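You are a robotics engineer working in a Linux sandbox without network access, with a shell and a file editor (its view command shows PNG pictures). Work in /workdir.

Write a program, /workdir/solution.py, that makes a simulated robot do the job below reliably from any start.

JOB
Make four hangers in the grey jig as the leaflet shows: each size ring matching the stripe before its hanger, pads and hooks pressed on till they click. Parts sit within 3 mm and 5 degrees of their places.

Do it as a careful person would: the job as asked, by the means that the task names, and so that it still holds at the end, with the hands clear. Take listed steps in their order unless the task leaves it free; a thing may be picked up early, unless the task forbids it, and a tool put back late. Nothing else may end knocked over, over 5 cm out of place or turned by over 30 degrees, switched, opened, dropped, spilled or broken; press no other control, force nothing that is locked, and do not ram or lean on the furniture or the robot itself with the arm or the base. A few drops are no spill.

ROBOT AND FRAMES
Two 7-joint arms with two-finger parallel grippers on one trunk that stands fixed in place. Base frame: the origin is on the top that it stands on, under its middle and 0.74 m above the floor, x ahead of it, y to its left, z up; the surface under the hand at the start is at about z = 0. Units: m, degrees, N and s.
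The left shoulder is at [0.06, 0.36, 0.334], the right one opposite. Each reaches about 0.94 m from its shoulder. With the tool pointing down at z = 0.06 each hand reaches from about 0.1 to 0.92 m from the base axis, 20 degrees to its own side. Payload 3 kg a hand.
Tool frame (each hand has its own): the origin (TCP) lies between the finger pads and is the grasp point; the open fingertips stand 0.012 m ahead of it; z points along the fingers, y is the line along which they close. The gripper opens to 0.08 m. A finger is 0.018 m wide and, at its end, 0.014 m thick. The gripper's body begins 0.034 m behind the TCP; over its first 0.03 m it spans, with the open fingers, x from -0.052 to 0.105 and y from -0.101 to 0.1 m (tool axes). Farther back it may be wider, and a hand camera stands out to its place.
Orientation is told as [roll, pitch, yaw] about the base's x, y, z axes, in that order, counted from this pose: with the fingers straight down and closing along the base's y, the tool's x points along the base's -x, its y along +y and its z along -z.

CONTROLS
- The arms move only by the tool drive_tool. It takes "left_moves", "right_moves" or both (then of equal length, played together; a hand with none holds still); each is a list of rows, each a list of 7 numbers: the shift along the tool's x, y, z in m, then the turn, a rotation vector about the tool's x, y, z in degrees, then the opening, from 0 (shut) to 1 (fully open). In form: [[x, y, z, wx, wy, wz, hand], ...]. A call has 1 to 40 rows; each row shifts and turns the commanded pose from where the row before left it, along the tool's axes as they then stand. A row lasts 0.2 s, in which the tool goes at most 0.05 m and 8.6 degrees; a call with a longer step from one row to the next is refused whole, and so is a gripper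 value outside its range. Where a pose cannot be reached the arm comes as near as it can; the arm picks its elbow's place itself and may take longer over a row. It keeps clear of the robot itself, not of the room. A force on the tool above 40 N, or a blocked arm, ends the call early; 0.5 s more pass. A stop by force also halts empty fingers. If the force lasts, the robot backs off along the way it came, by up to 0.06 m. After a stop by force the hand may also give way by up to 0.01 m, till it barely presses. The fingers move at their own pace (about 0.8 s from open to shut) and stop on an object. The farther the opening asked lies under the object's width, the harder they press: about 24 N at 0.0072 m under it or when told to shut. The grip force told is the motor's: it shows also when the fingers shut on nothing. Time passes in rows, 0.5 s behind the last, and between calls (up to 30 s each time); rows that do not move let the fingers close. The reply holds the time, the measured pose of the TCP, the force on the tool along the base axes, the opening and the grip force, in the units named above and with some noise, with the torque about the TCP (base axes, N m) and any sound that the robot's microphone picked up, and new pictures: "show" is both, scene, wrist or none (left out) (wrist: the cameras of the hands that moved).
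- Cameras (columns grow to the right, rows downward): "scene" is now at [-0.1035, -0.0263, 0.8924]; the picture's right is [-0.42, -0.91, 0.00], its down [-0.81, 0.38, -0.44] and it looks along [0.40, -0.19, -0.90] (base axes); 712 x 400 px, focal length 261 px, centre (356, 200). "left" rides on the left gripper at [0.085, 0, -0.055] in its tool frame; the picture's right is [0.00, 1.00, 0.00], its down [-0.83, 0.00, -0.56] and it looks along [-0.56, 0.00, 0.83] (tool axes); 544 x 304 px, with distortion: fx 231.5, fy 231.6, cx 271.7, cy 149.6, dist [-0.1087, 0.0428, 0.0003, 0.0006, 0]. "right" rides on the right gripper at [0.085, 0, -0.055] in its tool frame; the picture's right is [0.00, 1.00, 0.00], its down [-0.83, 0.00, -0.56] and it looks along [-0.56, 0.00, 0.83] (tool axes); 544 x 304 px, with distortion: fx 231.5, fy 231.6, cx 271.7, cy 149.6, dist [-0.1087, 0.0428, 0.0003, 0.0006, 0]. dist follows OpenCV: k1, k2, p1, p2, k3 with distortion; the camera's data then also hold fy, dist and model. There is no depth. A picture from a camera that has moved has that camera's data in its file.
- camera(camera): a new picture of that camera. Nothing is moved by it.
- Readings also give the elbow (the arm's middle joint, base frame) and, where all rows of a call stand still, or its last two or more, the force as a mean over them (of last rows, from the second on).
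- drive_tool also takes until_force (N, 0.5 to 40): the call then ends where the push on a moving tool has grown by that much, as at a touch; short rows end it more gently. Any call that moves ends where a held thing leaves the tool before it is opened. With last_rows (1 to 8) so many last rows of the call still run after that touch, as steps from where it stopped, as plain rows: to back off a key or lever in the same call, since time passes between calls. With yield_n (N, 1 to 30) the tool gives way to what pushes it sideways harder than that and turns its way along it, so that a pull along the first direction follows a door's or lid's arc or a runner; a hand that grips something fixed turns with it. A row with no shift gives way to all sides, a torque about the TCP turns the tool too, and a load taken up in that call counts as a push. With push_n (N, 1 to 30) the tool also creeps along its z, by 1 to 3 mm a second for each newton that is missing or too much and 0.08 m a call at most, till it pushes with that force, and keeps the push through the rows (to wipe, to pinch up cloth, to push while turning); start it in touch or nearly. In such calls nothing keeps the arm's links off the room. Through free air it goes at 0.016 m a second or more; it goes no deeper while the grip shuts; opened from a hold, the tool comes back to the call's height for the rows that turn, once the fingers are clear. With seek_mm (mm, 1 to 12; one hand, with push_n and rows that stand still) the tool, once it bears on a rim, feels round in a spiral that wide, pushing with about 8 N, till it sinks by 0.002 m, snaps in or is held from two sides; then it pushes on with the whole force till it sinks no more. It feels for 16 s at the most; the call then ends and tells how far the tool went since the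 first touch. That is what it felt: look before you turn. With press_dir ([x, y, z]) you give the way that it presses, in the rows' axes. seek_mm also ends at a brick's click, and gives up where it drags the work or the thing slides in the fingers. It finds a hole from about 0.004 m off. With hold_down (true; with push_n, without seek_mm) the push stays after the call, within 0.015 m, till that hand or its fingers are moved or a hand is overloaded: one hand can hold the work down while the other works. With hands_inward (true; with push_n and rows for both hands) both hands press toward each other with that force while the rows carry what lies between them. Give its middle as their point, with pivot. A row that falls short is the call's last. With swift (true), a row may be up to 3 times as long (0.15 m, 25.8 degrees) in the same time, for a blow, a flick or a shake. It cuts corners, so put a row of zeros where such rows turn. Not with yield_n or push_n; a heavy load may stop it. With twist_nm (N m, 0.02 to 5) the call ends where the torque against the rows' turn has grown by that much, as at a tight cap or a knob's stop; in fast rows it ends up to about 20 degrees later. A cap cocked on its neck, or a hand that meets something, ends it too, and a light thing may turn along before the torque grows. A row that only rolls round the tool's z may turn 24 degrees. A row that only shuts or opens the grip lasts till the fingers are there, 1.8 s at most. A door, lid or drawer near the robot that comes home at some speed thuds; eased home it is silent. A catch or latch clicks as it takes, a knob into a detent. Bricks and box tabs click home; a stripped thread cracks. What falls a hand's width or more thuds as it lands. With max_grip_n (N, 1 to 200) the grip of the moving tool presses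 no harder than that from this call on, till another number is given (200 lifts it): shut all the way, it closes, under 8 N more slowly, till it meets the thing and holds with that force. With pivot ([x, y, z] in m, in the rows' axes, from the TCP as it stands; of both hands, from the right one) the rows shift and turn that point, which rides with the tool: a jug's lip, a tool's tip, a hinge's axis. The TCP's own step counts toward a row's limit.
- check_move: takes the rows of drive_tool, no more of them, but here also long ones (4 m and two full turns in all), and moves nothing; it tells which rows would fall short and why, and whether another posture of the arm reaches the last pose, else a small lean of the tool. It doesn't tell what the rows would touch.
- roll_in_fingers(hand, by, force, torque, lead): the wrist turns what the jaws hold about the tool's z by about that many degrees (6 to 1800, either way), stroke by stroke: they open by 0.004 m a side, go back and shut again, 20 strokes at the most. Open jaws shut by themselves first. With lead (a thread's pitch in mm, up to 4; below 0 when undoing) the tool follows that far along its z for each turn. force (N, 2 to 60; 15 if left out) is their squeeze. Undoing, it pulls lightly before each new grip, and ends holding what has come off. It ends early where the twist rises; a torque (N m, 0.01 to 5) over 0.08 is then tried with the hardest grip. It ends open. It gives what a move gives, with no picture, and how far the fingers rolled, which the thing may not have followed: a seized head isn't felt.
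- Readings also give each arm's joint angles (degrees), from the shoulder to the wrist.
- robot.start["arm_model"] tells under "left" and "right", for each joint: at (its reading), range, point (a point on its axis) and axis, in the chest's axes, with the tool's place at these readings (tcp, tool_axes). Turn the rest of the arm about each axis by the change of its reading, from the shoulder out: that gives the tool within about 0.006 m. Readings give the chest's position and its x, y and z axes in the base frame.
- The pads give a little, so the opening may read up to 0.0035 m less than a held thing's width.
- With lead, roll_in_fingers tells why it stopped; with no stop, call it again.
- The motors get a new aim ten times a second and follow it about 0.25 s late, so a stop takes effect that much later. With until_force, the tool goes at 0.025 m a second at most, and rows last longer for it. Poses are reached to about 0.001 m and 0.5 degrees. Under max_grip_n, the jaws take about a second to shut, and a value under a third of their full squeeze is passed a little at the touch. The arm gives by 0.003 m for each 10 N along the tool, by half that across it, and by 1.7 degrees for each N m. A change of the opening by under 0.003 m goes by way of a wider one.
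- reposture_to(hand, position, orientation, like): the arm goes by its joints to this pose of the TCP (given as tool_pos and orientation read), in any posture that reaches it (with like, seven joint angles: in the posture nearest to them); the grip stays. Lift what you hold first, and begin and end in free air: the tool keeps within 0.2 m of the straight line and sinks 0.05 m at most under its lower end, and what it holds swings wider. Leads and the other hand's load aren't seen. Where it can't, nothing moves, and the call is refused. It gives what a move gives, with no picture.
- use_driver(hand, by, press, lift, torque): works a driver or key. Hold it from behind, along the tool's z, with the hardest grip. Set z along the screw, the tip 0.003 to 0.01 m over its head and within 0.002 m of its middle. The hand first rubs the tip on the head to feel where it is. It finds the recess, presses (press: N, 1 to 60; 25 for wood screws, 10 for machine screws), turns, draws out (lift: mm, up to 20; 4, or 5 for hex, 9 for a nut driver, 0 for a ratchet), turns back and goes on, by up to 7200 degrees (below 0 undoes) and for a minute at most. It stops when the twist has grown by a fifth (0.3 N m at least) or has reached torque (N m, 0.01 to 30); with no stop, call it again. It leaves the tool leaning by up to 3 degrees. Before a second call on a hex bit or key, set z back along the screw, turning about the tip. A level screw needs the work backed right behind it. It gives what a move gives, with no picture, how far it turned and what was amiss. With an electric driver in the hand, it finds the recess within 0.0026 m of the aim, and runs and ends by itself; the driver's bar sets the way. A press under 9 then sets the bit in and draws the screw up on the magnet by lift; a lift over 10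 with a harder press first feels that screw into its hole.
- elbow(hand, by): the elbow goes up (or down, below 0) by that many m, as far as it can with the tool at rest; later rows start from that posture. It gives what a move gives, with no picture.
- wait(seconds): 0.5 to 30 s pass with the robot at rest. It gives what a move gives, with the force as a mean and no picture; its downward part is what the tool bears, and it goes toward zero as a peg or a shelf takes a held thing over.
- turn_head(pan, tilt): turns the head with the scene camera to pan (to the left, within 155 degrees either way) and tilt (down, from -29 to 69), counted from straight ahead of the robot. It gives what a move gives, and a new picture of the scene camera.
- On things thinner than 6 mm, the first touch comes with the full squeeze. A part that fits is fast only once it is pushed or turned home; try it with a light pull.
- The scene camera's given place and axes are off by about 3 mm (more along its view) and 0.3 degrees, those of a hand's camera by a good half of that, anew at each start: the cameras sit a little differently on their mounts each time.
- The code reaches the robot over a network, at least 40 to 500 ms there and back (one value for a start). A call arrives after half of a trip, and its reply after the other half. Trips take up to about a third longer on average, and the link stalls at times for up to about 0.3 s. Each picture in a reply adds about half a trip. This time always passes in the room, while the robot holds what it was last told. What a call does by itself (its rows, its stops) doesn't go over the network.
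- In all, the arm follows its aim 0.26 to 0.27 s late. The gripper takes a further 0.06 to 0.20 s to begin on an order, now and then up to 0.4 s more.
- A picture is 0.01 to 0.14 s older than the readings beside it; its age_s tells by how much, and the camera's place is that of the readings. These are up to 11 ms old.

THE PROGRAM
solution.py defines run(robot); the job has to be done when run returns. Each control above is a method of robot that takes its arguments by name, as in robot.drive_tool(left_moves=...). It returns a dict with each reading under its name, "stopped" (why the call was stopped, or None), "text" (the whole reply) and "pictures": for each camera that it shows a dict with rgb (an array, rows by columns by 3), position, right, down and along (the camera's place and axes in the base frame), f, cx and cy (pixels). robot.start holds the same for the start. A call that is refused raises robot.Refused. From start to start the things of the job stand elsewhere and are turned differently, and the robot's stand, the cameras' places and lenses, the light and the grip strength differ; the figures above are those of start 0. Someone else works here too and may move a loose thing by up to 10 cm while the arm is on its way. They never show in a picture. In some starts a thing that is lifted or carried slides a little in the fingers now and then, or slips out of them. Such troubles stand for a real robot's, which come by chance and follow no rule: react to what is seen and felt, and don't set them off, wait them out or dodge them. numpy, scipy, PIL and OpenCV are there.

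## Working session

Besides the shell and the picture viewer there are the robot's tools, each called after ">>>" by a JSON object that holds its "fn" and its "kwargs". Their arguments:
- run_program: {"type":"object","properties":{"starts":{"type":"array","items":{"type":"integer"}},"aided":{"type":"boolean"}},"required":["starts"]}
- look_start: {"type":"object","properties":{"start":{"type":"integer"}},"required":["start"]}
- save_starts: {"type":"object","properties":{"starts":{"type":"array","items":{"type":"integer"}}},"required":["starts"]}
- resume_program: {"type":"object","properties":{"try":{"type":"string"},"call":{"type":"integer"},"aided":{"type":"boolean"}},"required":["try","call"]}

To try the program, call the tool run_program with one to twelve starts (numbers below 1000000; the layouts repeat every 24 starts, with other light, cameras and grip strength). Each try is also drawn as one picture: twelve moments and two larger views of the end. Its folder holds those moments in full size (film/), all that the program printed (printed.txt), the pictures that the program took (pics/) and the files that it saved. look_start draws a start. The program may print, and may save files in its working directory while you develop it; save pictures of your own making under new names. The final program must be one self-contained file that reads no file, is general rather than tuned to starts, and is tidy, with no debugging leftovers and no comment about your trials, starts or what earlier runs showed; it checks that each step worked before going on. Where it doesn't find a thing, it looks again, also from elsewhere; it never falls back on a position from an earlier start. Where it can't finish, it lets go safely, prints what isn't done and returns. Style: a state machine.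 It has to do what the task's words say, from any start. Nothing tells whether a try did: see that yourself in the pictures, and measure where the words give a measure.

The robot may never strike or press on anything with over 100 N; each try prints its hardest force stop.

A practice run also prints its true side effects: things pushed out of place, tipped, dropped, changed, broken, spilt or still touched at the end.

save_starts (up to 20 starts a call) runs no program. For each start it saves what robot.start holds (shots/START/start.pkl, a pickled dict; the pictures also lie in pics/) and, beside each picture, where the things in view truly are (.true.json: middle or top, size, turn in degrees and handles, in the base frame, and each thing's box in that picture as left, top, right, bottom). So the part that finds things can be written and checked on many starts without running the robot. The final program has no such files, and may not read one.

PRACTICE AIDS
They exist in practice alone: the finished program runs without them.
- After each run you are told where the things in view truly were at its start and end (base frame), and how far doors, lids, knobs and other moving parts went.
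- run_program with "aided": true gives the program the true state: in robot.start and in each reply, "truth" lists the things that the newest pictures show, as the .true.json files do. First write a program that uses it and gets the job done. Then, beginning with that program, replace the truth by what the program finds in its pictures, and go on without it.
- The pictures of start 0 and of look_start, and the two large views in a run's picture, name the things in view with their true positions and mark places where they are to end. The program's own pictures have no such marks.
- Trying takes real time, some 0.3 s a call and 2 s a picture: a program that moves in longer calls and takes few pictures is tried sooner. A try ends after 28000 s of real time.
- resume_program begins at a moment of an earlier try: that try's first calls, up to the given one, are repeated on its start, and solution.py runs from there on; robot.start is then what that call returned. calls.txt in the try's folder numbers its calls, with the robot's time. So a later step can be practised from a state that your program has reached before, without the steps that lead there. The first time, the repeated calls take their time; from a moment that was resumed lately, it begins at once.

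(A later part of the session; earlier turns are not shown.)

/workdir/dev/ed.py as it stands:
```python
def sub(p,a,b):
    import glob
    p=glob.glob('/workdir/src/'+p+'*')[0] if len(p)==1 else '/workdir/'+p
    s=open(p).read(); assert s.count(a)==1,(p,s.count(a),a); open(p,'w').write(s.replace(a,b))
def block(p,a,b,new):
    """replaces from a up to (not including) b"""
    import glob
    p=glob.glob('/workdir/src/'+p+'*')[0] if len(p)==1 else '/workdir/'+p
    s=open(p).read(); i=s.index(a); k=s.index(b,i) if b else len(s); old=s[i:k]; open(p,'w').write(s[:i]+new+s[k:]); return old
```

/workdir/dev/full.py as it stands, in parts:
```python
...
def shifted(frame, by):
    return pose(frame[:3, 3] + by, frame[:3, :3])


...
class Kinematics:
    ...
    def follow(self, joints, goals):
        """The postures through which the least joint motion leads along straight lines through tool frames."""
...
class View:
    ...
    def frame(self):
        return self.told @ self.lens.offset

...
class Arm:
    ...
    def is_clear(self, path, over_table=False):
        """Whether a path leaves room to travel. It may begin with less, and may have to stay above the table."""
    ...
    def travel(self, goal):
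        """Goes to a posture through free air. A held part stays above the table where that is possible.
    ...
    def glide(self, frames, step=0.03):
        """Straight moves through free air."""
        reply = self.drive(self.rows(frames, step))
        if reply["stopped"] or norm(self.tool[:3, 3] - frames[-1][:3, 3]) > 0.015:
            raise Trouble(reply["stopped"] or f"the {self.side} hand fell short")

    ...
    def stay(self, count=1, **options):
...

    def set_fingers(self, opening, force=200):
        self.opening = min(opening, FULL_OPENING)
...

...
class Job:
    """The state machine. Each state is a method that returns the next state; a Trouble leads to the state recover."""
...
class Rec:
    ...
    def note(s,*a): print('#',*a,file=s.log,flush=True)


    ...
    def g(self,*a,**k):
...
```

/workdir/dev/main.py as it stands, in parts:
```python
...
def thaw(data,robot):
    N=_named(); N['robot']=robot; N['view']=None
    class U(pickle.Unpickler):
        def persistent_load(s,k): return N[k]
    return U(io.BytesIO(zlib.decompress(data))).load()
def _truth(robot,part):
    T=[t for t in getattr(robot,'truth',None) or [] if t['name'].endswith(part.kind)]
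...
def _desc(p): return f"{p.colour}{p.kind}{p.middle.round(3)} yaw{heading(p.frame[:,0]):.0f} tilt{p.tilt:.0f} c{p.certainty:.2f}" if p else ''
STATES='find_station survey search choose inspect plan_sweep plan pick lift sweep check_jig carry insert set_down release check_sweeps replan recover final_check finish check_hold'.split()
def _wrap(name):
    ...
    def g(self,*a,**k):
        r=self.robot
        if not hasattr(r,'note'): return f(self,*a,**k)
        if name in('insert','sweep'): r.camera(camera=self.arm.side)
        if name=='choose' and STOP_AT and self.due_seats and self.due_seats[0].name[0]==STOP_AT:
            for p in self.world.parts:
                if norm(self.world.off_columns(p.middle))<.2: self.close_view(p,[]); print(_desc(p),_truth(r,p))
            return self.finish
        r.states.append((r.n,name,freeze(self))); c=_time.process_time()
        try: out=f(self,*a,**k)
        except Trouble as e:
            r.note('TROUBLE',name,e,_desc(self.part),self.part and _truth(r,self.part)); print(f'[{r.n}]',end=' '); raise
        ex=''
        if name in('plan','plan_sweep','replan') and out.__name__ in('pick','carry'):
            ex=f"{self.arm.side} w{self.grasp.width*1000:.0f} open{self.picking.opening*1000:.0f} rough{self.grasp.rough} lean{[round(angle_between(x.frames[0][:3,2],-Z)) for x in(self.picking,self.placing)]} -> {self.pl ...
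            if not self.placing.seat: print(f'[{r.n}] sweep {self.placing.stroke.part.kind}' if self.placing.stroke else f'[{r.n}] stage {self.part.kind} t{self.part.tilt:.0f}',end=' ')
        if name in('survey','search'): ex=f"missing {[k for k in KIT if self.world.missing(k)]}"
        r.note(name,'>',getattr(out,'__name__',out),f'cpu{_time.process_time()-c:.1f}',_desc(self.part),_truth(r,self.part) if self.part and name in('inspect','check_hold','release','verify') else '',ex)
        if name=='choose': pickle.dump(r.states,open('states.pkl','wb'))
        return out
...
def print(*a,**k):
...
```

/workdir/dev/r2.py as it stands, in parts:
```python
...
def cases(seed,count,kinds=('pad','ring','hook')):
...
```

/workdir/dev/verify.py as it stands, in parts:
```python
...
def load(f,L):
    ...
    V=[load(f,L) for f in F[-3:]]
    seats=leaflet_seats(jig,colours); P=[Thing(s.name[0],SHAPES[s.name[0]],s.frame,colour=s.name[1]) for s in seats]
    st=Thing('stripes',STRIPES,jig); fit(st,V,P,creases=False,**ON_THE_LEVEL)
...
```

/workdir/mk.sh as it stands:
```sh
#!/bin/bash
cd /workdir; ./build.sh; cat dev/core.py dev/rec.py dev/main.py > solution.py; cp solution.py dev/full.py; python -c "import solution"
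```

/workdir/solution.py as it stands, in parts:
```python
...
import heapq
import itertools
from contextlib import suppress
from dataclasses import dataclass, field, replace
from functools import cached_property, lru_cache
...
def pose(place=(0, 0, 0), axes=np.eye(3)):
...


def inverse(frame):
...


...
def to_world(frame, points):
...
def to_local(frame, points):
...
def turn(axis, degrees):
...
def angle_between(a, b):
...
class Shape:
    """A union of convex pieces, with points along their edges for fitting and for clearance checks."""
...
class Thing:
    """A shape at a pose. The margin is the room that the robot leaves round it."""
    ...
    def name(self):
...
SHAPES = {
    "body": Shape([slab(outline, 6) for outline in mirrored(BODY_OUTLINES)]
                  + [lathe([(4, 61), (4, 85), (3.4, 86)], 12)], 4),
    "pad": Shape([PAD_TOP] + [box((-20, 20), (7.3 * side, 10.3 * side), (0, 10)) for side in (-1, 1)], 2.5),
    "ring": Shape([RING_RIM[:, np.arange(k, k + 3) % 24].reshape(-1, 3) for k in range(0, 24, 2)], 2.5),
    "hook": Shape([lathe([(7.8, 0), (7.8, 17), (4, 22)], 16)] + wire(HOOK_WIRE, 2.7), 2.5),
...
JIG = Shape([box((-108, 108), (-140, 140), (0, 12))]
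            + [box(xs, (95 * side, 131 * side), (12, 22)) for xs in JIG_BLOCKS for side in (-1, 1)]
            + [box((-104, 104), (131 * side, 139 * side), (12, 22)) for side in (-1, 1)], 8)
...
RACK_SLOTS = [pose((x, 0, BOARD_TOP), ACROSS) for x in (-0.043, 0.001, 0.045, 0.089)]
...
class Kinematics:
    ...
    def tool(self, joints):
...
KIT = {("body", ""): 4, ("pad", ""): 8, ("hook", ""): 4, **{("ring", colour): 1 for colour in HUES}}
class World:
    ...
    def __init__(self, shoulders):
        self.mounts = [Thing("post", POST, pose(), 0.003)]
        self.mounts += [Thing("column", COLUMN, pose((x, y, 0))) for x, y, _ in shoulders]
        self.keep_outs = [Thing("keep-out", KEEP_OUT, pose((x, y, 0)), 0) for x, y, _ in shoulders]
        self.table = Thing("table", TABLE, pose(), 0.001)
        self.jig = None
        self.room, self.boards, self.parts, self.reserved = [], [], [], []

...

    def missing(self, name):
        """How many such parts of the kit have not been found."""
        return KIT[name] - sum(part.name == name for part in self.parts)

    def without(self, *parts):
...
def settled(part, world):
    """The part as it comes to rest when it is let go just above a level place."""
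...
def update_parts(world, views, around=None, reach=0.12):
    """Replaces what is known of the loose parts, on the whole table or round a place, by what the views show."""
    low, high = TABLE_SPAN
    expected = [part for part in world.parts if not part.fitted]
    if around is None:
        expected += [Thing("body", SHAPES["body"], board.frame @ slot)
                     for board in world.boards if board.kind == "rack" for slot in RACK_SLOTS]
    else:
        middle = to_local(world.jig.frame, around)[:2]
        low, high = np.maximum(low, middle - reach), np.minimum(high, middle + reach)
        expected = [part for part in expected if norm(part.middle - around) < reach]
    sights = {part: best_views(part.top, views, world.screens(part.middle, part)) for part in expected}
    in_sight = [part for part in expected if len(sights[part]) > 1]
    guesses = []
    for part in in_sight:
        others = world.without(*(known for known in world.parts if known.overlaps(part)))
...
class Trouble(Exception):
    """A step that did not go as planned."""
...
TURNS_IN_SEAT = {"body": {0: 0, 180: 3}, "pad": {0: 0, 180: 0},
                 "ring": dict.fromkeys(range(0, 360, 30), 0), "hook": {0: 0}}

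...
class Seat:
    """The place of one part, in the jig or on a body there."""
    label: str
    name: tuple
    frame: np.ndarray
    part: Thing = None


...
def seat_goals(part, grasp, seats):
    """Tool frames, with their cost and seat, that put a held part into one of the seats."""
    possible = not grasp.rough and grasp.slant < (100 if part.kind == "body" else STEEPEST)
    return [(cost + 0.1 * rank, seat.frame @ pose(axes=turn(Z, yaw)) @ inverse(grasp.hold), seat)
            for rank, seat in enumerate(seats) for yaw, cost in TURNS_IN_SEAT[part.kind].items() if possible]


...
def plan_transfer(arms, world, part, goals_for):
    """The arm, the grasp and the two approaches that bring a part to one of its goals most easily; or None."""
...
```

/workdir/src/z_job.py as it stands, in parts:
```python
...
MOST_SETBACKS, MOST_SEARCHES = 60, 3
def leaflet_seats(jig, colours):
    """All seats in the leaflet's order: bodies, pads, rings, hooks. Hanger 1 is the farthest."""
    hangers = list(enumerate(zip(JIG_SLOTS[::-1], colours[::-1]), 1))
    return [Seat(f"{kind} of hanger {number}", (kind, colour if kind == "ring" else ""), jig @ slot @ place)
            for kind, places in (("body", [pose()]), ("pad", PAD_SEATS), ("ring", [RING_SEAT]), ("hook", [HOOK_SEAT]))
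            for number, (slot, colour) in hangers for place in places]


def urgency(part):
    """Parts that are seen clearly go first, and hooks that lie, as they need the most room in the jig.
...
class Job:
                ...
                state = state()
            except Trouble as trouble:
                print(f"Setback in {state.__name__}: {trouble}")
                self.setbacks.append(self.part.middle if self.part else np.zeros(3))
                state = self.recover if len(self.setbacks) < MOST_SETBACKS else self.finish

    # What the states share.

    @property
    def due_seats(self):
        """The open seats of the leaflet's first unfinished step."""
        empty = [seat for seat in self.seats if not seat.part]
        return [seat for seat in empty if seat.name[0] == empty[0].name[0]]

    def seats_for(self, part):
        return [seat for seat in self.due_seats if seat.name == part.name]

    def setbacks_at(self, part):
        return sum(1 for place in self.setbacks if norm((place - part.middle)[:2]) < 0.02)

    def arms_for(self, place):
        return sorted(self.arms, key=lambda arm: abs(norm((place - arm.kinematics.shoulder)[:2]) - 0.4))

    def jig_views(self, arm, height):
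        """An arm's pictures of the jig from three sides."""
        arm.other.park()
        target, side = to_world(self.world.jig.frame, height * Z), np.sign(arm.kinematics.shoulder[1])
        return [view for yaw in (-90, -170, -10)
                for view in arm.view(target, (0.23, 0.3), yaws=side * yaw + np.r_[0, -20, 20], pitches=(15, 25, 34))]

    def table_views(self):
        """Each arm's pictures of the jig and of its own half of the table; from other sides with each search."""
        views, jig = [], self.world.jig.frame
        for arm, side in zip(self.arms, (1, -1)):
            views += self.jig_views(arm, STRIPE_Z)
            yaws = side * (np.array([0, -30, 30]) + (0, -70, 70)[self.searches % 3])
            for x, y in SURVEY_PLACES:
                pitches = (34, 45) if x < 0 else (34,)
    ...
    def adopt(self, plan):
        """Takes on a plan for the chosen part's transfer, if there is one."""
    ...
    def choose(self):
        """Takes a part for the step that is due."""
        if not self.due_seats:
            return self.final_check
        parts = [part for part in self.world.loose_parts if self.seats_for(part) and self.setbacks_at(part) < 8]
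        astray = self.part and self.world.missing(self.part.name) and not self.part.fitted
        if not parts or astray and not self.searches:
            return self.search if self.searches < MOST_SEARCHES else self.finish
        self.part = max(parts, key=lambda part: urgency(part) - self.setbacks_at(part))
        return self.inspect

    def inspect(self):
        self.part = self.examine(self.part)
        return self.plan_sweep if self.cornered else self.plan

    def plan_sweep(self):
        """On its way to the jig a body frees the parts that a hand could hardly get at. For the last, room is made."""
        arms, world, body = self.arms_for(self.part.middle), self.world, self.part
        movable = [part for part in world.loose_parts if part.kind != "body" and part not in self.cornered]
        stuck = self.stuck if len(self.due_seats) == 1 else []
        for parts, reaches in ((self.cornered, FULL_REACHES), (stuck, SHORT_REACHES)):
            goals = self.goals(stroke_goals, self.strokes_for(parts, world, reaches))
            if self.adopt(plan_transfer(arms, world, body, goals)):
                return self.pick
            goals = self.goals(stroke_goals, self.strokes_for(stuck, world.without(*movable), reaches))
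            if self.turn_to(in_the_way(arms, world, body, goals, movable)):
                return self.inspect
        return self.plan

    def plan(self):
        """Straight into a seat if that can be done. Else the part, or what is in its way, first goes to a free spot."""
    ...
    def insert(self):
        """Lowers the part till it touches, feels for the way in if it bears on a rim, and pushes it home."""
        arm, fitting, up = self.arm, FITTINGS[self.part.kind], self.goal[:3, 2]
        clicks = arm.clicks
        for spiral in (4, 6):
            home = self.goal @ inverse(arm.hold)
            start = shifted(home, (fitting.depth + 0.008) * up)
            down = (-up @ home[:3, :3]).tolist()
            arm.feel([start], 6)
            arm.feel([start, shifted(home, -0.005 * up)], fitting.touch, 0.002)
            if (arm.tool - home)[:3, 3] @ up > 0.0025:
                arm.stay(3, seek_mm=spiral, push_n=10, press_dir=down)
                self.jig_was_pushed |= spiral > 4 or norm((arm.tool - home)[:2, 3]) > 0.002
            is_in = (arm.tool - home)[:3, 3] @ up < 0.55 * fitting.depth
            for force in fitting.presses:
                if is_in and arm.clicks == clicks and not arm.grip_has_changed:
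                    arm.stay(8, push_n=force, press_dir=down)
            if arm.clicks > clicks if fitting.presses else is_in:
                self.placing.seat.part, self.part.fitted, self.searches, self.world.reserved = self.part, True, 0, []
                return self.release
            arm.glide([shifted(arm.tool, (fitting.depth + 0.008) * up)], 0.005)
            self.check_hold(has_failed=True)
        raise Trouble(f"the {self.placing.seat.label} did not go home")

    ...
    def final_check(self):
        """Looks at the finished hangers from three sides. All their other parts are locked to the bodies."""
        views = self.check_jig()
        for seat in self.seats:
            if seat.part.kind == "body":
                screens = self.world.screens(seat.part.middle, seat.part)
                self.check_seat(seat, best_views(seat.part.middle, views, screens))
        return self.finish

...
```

```bash
cd /workdir/dev; grep -n "\.name\b\|KIT\|RACK_SLOTS" ../src/*.py | grep -v "^../src/z_job.py.*state" ; python - <<'E'
from ed import *
sub('a','import itertools\n','import itertools\nfrom collections import Counter\n')
sub('f','''        self.jig = None
''','''        self.jig, self.kit = None, Counter(KIT)
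''')
sub('f','''    def missing(self, name):
        """How many such parts of the kit have not been found."""
        return KIT[name] - sum(part.name == name for part in self.parts)
''','''    @property
    def rack_slots(self):
        return [board.frame @ slot for board in self.boards if board.kind == "rack" for slot in RACK_SLOTS]

    def missing(self, name):
        """How many such parts of the kit have not been found."""
        return self.kit[name] - sum(part.name == name for part in self.parts)

    def is_trapped(self, part):
        """Whether a loose part lies in the jig, where the hangers may shut it in."""
        return part.kind != "body" and (abs(to_local(self.jig.frame, part.middle)) < JIG.half)[:2].all()

    def unite(self, body, colour):
        """Makes one thing of a fitted body and the parts on it: a hanger, which goes by the colour of its stripe."""
        members = [part for part in self.parts if part.fitted and abs(to_local(body.frame, part.middle)[1]) < 0.01]
        if len(members) > 1:
            self.kit.subtract(part.name for part in members)
            body.colour, body.shape = colour, Shape([to_world(inverse(body.frame) @ part.frame, piece)
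                                                     for part in members for piece in part.shape.pieces], 4)
            self.kit[body.name] += 1
            self.parts = self.without(*members).parts + [body]
''')
sub('i','''        expected += [Thing("body", SHAPES["body"], board.frame @ slot)
                     for board in world.boards if board.kind == "rack" for slot in RACK_SLOTS]
''','''        expected += [Thing("body", SHAPES["body"], slot) for slot in world.rack_slots]
''')
sub('n','''    """The place of one part, in the jig or on a body there."""
    label: str
    name: tuple
''','''    """The place of one part, in the jig or on a body there, with the colour of the stripe before it."""
    label: str
    kind: str
    colour: str
''')
sub('n','''    return [(cost + 0.1 * rank, seat.frame @ pose(axes=turn(Z, yaw)) @ inverse(grasp.hold), seat)
            for rank, seat in enumerate(seats) for yaw, cost in TURNS_IN_SEAT[part.kind].items() if possible]
''','''    turns = TURNS_IN_SEAT["hanger" if part.kind == "body" and part.colour else part.kind]
    return [(cost + 0.1 * rank, seat.frame @ pose(axes=turn(Z, yaw)) @ inverse(grasp.hold), seat)
            for rank, seat in enumerate(seats) for yaw, cost in turns.items() if possible]
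''')
sub('n','''"hook": {0: 0}}''','''"hook": {0: 0}, "hanger": {0: 0}}''')
sub('z','''Seat(f"{kind} of hanger {number}", (kind, colour if kind == "ring" else ""), jig @ slot @ place)''','''Seat(f"{kind} of hanger {number}", kind, colour, jig @ slot @ place)''')
sub('z','seat.name[0] == empty[0].name[0]','seat.kind == empty[0].kind')
sub('z','if seat.name == part.name]','if seat.kind == part.kind and part.colour in ("", seat.colour)]')
block('z','''        """Takes a part for the step that is due."""''','''        return self.inspect''','''        """Takes a part for the step that is due. One that lies in the jig goes before all others."""
        if not self.due_seats:
            return self.final_check
        parts = [part for part in self.world.loose_parts if self.setbacks_at(part) < 8]
        parts = list(filter(self.world.is_trapped, parts)) or list(filter(self.seats_for, parts))
        astray = self.part and self.world.missing(self.part.name) and not self.part.fitted
        if not parts or astray and not self.searches:
            return self.search if self.searches < MOST_SEARCHES else self.finish
        self.part = max(parts, key=lambda part: urgency(part) - self.setbacks_at(part))
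''')
sub('z','''                return self.inspect
        raise Trouble(f"there is no way to take the {part.kind}")
''','''                return self.inspect
        if world.is_trapped(part):
            return self.plan_lift_out
        raise Trouble(f"there is no way to take the {part.kind}")

    def plan_lift_out(self):
        """A hanger that shuts the chosen part in goes to the rack. Its seat is due again once the part is out."""
        world, trapped = self.world, self.part
        filled = [seat for seat in self.seats if seat.kind == "body" and seat.part]
        for seat in sorted(filled, key=lambda seat: abs(to_local(seat.frame, trapped.middle)[1])):
            hanger = self.part = seat.part
            world.unite(hanger, seat.colour)
            goals = self.goals(seat_goals, [replace(seat, frame=slot) for slot in world.rack_slots])
            if self.adopt(plan_transfer(self.arms_for(hanger.middle), world, hanger, goals)):
                seat.part, hanger.fitted = None, False
                return self.pick
        self.part = trapped
        raise Trouble(f"the {trapped.kind} is shut in by the hangers")
''')
sub('z','''                self.placing.seat.part, self.part.fitted, self.searches, self.world.reserved = self.part, True, 0, []
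''','''                self.placing.seat.part, self.part.fitted = self.part, self.placing.seat in self.seats
                self.searches, self.world.reserved = 0, []
''')
sub('z','''            if seat.part.kind == "body":''','''            if seat.kind == "body":''')
sub('dev/main.py','self.due_seats[0].name[0]','self.due_seats[0].kind')
sub('dev/main.py','inspect plan_sweep plan pick','inspect plan_sweep plan_lift_out plan pick')
sub('dev/main.py',"if name in('plan','plan_sweep','replan')","if name in('plan','plan_sweep','replan','plan_lift_out')")
sub('dev/main.py','''    return U(io.BytesIO(zlib.decompress(data))).load()
''','''    j=U(io.BytesIO(zlib.decompress(data))).load()
    j.world.__dict__.setdefault('kit',Counter(KIT))
    for s in j.seats:
        if 'name' in s.__dict__: s.kind=s.name[0]; s.colour=[q.name[1] for q in j.seats if q.name[0]=='ring' and q.label[-1]==s.label[-1]][0]
    return j
''')
sub('dev/verify.py',"Thing(s.name[0],SHAPES[s.name[0]],s.frame,colour=s.name[1])","Thing(s.kind,SHAPES[s.kind],s.frame,colour=s.colour*(s.kind=='ring'))")
E
cd /workdir; ./mk.sh; cat src_041/[a-z]_*.py > solution.py; cd dev; python lint.py
export OMP_NUM_THREADS=1 OPENBLAS_NUM_THREADS=1; cat > r3.py <<'E'
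from r2 import *
def short(j): return f"{j.arm.side[0]} {j.part.colour}{j.part.kind} g{to_local(j.part.frame,j.grasp.point)[[0,2]]*1e3//1} w{j.grasp.width*1e3:.0f} lean{angle_between(j.grasp.tool[:3,2],-Z):.0f}>"+('spot' if not j.placing.seat else 'seat' if j.placing.seat in j.seats else 'rack')
for r,j in cases(int(sys.argv[1]),int(sys.argv[2])):
    w,p=j.world,j.part; t=time.time(); out=[r[4:],p.kind,str(to_local(w.jig.frame,p.middle).round(3)[:2])]
    try:
        for step in range(9):
            s=j.plan()
            if s==j.plan_lift_out: s=s()
            if s==j.inspect: out.append('turn'); continue
            out.append(short(j)); q=j.part; j.tried_grasps.append(j.grasp)
            q.frame=j.goal
            if j.placing.seat: j.placing.seat.part,q.fitted=q,j.placing.seat in j.seats
            else: q.frame=settled(q,w).frame
            j.choose()
            if j.due_seats[0].kind!='body' and not w.is_trapped(p): break
    except Trouble as e: out.append('FAIL '+str(e))
    print(' | '.join(out),f'{time.time()-t:.0f}s',flush=True)
E
timeout 560 python r3.py 0 24
```

```text
../src/c_shapes.py:50:RACK_SLOTS = [pose((x, 0, BOARD_TOP), ACROSS) for x in (-0.043, 0.001, 0.045, 0.089)]
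../src/f_world.py:3:KIT = {("body", ""): 4, ("pad", ""): 8, ("hook", ""): 4, **{("ring", colour): 1 for colour in HUES}}
../src/f_world.py:37:        return KIT[name] - sum(part.name == name for part in self.parts)
../src/i_parts.py:330:        if (guess.certainty > least and world.missing(guess.name) and world.overhang(guess.middle) < 0
../src/i_parts.py:344:                     for board in world.boards if board.kind == "rack" for slot in RACK_SLOTS]
../src/i_parts.py:363:    missing = [name for name in KIT if name[0] in ANCHORS and world.missing(name)]
../src/z_job.py:63:        return [seat for seat in empty if seat.name[0] == empty[0].name[0]]
../src/z_job.py:66:        return [seat for seat in self.due_seats if seat.name == part.name]
../src/z_job.py:112:                        if part.name == sought.name and not part.fitted and norm(part.middle - sought.middle) < 0.025]
../src/z_job.py:250:        astray = self.part and self.world.missing(self.part.name) and not self.part.fitted
unused []
lines 2458 >120: 0 >128: [] 120
['                print(f"Setback in {state.__name__}: {trouble}")', '        print("Not done: " + ", ".join(undone) if undone else "All four hangers are made.")']
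start102 | pad | [0.073 0.007] | l bluebody g[-1. 54.] w12 lean0>rack | r pad g[ 0. 10.] w40 lean24>spot | l bluebody g[-1. 54.] w12 lean0>seat 11s
start104 | ring | [ 0.023 -0.021] | r greenbody g[-1. 54.] w12 lean0>rack | l redring g[0. 5.] w22 lean0>spot | l greenbody g[ 0. 54.] w12 lean24>seat 22s
start105 | hook | [0.037 0.027] | l greenbody g[-50.  33.] w12 lean24>rack | l bluebody g[-50.  33.] w12 lean24>rack | l hook g[-1. 50.] w39 lean12>spot | l bluebody g[-50.  33.] w12 lean24>seat | l greenbody g[-50.  33.] w12 lean24>seat 36s
start109 | pad | [-0.073  0.04 ] | l yellowbody g[ 0. 54.] w12 lean12>rack | l pad g[ 0. 11.] w40 lean33>spot | l yellowbody g[-1. 54.] w12 lean12>seat 21s
start110 | ring | [-0.003  0.07 ] | l redbody g[-1. 54.] w12 lean0>rack | l greenbody g[49. 33.] w12 lean0>rack | l yellowring g[0. 5.] w22 lean0>spot | turn | turn | turn | turn | FAIL there is no way to take the body 48s
start111 | hook | [ 0.014 -0.032] | l greenbody g[49. 33.] w12 lean12>rack | l hook g[-1. 34.] w68 lean12>spot | l greenbody g[-50.  33.] w12 lean12>seat 18s
start112 | pad | [-0.052  0.068] | l body g[ 0. 54.] w12 lean0>rack | l body g[ 0. 54.] w12 lean0>rack | l pad g[0. 8.] w43 lean52>spot | turn | turn | turn | turn | FAIL there is no way to take the body 43s
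start114 | ring | [-0.07  -0.009] | l yellowbody g[49. 33.] w12 lean12>rack | r bluering g[0. 5.] w12 lean12>spot | l yellowbody g[49. 33.] w12 lean12>seat 18s
start115 | hook | [-0.09  -0.017] | r yellowbody g[-50.  33.] w12 lean12>rack | l hook g[ 0. 12.] w16 lean12>spot | r yellowbody g[-50.  33.] w12 lean12>seat 19s
start116 | pad | [ 0.016 -0.036] | l body g[-1. 54.] w12 lean0>rack | l pad g[ 0. 11.] w40 lean12>spot | l body g[-1. 54.] w12 lean0>seat 8s
start117 | ring | [ 0.088 -0.024] | l bluebody g[-1. 54.] w12 lean0>rack | l redring g[-1.  5.] w22 lean35>spot | l bluebody g[-1. 54.] w12 lean0>seat 10s
start119 | hook | [ 0.085 -0.011] | r bluebody g[-50.  33.] w12 lean0>rack | r hook g[-1. 12.] w16 lean12>spot | r bluebody g[-50.  33.] w12 lean0>seat 16s
start102 | ring | [-0.015  0.022] | r redbody g[ 0. 54.] w12 lean0>rack | r greenring g[0. 6.] w22 lean0>spot | r redbody g[-1. 54.] w12 lean0>seat 17s
start104 | hook | [-0.008  0.046] | r redbody g[-50.  33.] w12 lean0>rack | r greenbody g[-50.  33.] w12 lean0>rack | r hook g[-1. 34.] w39 lean12>spot | turn | turn | turn | turn | turn | l hook g[-1. 60.] w5 lean12>spot 92s
start105 | pad | [ 0.057 -0.015] | l bluebody g[ 0. 54.] w12 lean0>rack | l pad g[0. 9.] w18 lean12>spot | r bluebody g[-1. 54.] w12 lean0>seat 11s
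start109 | ring | [-0.054  0.054] | l redbody g[-1. 54.] w12 lean0>rack | r bluering g[0. 6.] w22 lean12>spot | l redbody g[-1. 54.] w12 lean12>seat 20s
start110 | hook | [ 0.008 -0.01 ] | l greenbody g[-50.  33.] w12 lean24>rack | l redbody g[49. 33.] w12 lean24>rack | l hook g[ 0. 50.] w40 lean0>spot | l redbody g[-50.  33.] w12 lean24>seat | l greenbody g[-50.  33.] w12 lean24>seat 45s
start111 | pad | [0.046 0.021] | l body g[-1. 54.] w12 lean0>rack | r pad g[ 0. 11.] w21 lean12>spot | r pad g[-1. 11.] w44 lean24>spot | l body g[ 0. 54.] w12 lean12>seat 23s
start112 | ring | [-0.031 -0.013] | l redbody g[ 0. 54.] w12 lean0>rack | l redring g[0. 6.] w22 lean0>spot | l redbody g[-1. 54.] w12 lean0>seat 22s
```

```bash
cd /workdir/dev; export OMP_NUM_THREADS=1 OPENBLAS_NUM_THREADS=1
sed -i "s/else 'rack')/else f'rack{j.goal[0,3]:.3f}')/" r3.py
sed -i 's/^for r,j in cases(int(sys.argv\[1\]),int(sys.argv\[2\])):/for i,(r,j) in enumerate(cases(int(sys.argv[1]),int(sys.argv[2]))):\n    if len(sys.argv)>3 and str(i) not in sys.argv[3:]: continue/' r3.py
echo before; timeout 200 python r3.py 0 14 6
python - <<'E'
from ed import *
sub('z','''            goals = self.goals(seat_goals, [replace(seat, frame=slot) for slot in world.rack_slots])
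            if self.adopt(plan_transfer(self.arms_for(hanger.middle), world, hanger, goals)):
''','''            free = [replace(seat, frame=slot) for slot in world.rack_slots
                    if min(map(replace(hanger, frame=slot).gap, world.loose_parts)) > 0.004]
            if self.adopt(plan_transfer(self.arms_for(hanger.middle), world, hanger, self.goals(seat_goals, free))):
''')
E
cd /workdir; ./mk.sh; cat src_041/[a-z]_*.py > solution.py; cd dev; echo after; timeout 350 python r3.py 0 14 2 4 6 13
```

```text
before
start112 | pad | [-0.052  0.068] | l body g[ 0. 54.] w12 lean0>rack0.390 | l body g[ 0. 54.] w12 lean0>rack0.390 | l pad g[0. 8.] w43 lean52>spot | turn | turn | turn | turn | FAIL there is no way to take the body 49s
after
start105 | hook | [0.037 0.027] | l greenbody g[-50.  33.] w12 lean24>rack0.345 | l bluebody g[-50.  33.] w12 lean24>rack0.389 | l hook g[-1. 50.] w39 lean12>spot | l bluebody g[-50.  33.] w12 lean24>seat | l greenbody g[-50.  33.] w12 lean24>seat 38s
start110 | ring | [-0.003  0.07 ] | l redbody g[-1. 54.] w12 lean0>rack0.390 | r greenbody g[49. 33.] w12 lean12>rack0.302 | l yellowring g[0. 5.] w22 lean0>spot | l redbody g[-1. 54.] w12 lean12>seat | r greenbody g[49. 33.] w12 lean12>seat 31s
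start112 | pad | [-0.052  0.068] | l body g[ 0. 54.] w12 lean0>rack0.390 | r body g[ 0. 54.] w12 lean0>rack0.302 | l pad g[0. 8.] w43 lean52>spot | l body g[-1. 54.] w12 lean0>seat | l body g[-1. 54.] w12 lean24>seat 18s
start104 | hook | [-0.008  0.046] | r redbody g[-50.  33.] w12 lean0>rack0.348 | r greenbody g[-50.  33.] w12 lean0>rack0.392 | r hook g[-1. 34.] w39 lean12>spot | r greenbody g[-50.  33.] w12 lean0>seat | r redbody g[-50.  33.] w12 lean0>seat 43s
```

```bash
cd /workdir; cat > dev/drop.py <<'E'

# practice only: lets one pad, one ring and one hook go above the jig, to try the recovery
MOST_SETBACKS=50
_carry=Job.carry; _done=set(); _plan={}
def carry(self):
    a,p=self.arm,self.part
    if not _plan:
        _plan['rng']=g=np.random.default_rng(int(abs(self.world.jig.frame[1,3])*1e7)); _plan.update(pad=g.integers(1,8),ring=g.integers(1,5),hook=g.integers(1,5))
    if p.kind!='body' and p.kind not in _done and self.placing.seat and len(self.due_seats)<=_plan[p.kind]:
        a.travel(self.placing.posture); g=_plan['rng']
        here=to_local(self.world.jig.frame,a.tool[:3,3])
        for _ in range(20):
            to=np.array([np.clip(here[0]+g.uniform(-.05,.05),-.07,.07),np.clip(here[1]+g.uniform(-.09,.09),-.08,.08),here[2]+.01])
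            f=[shifted(a.tool,to-here)]; path=a.kinematics.follow(a.joints,f)
            if path is not None and a.is_clear(path):
                a.glide(f); a.set_fingers(a.width+.012); a.stay(3); a.set_fingers(0); _done.add(p.kind); print('DROP',p.kind,end=' '); self.robot.note('DROP',p.kind,to)
                break
    return _carry(self)
Job.carry=carry
E
./mk.sh; cat dev/full.py dev/drop.py > solution.py; python -c "import solution"
```

```text
(no output)
```

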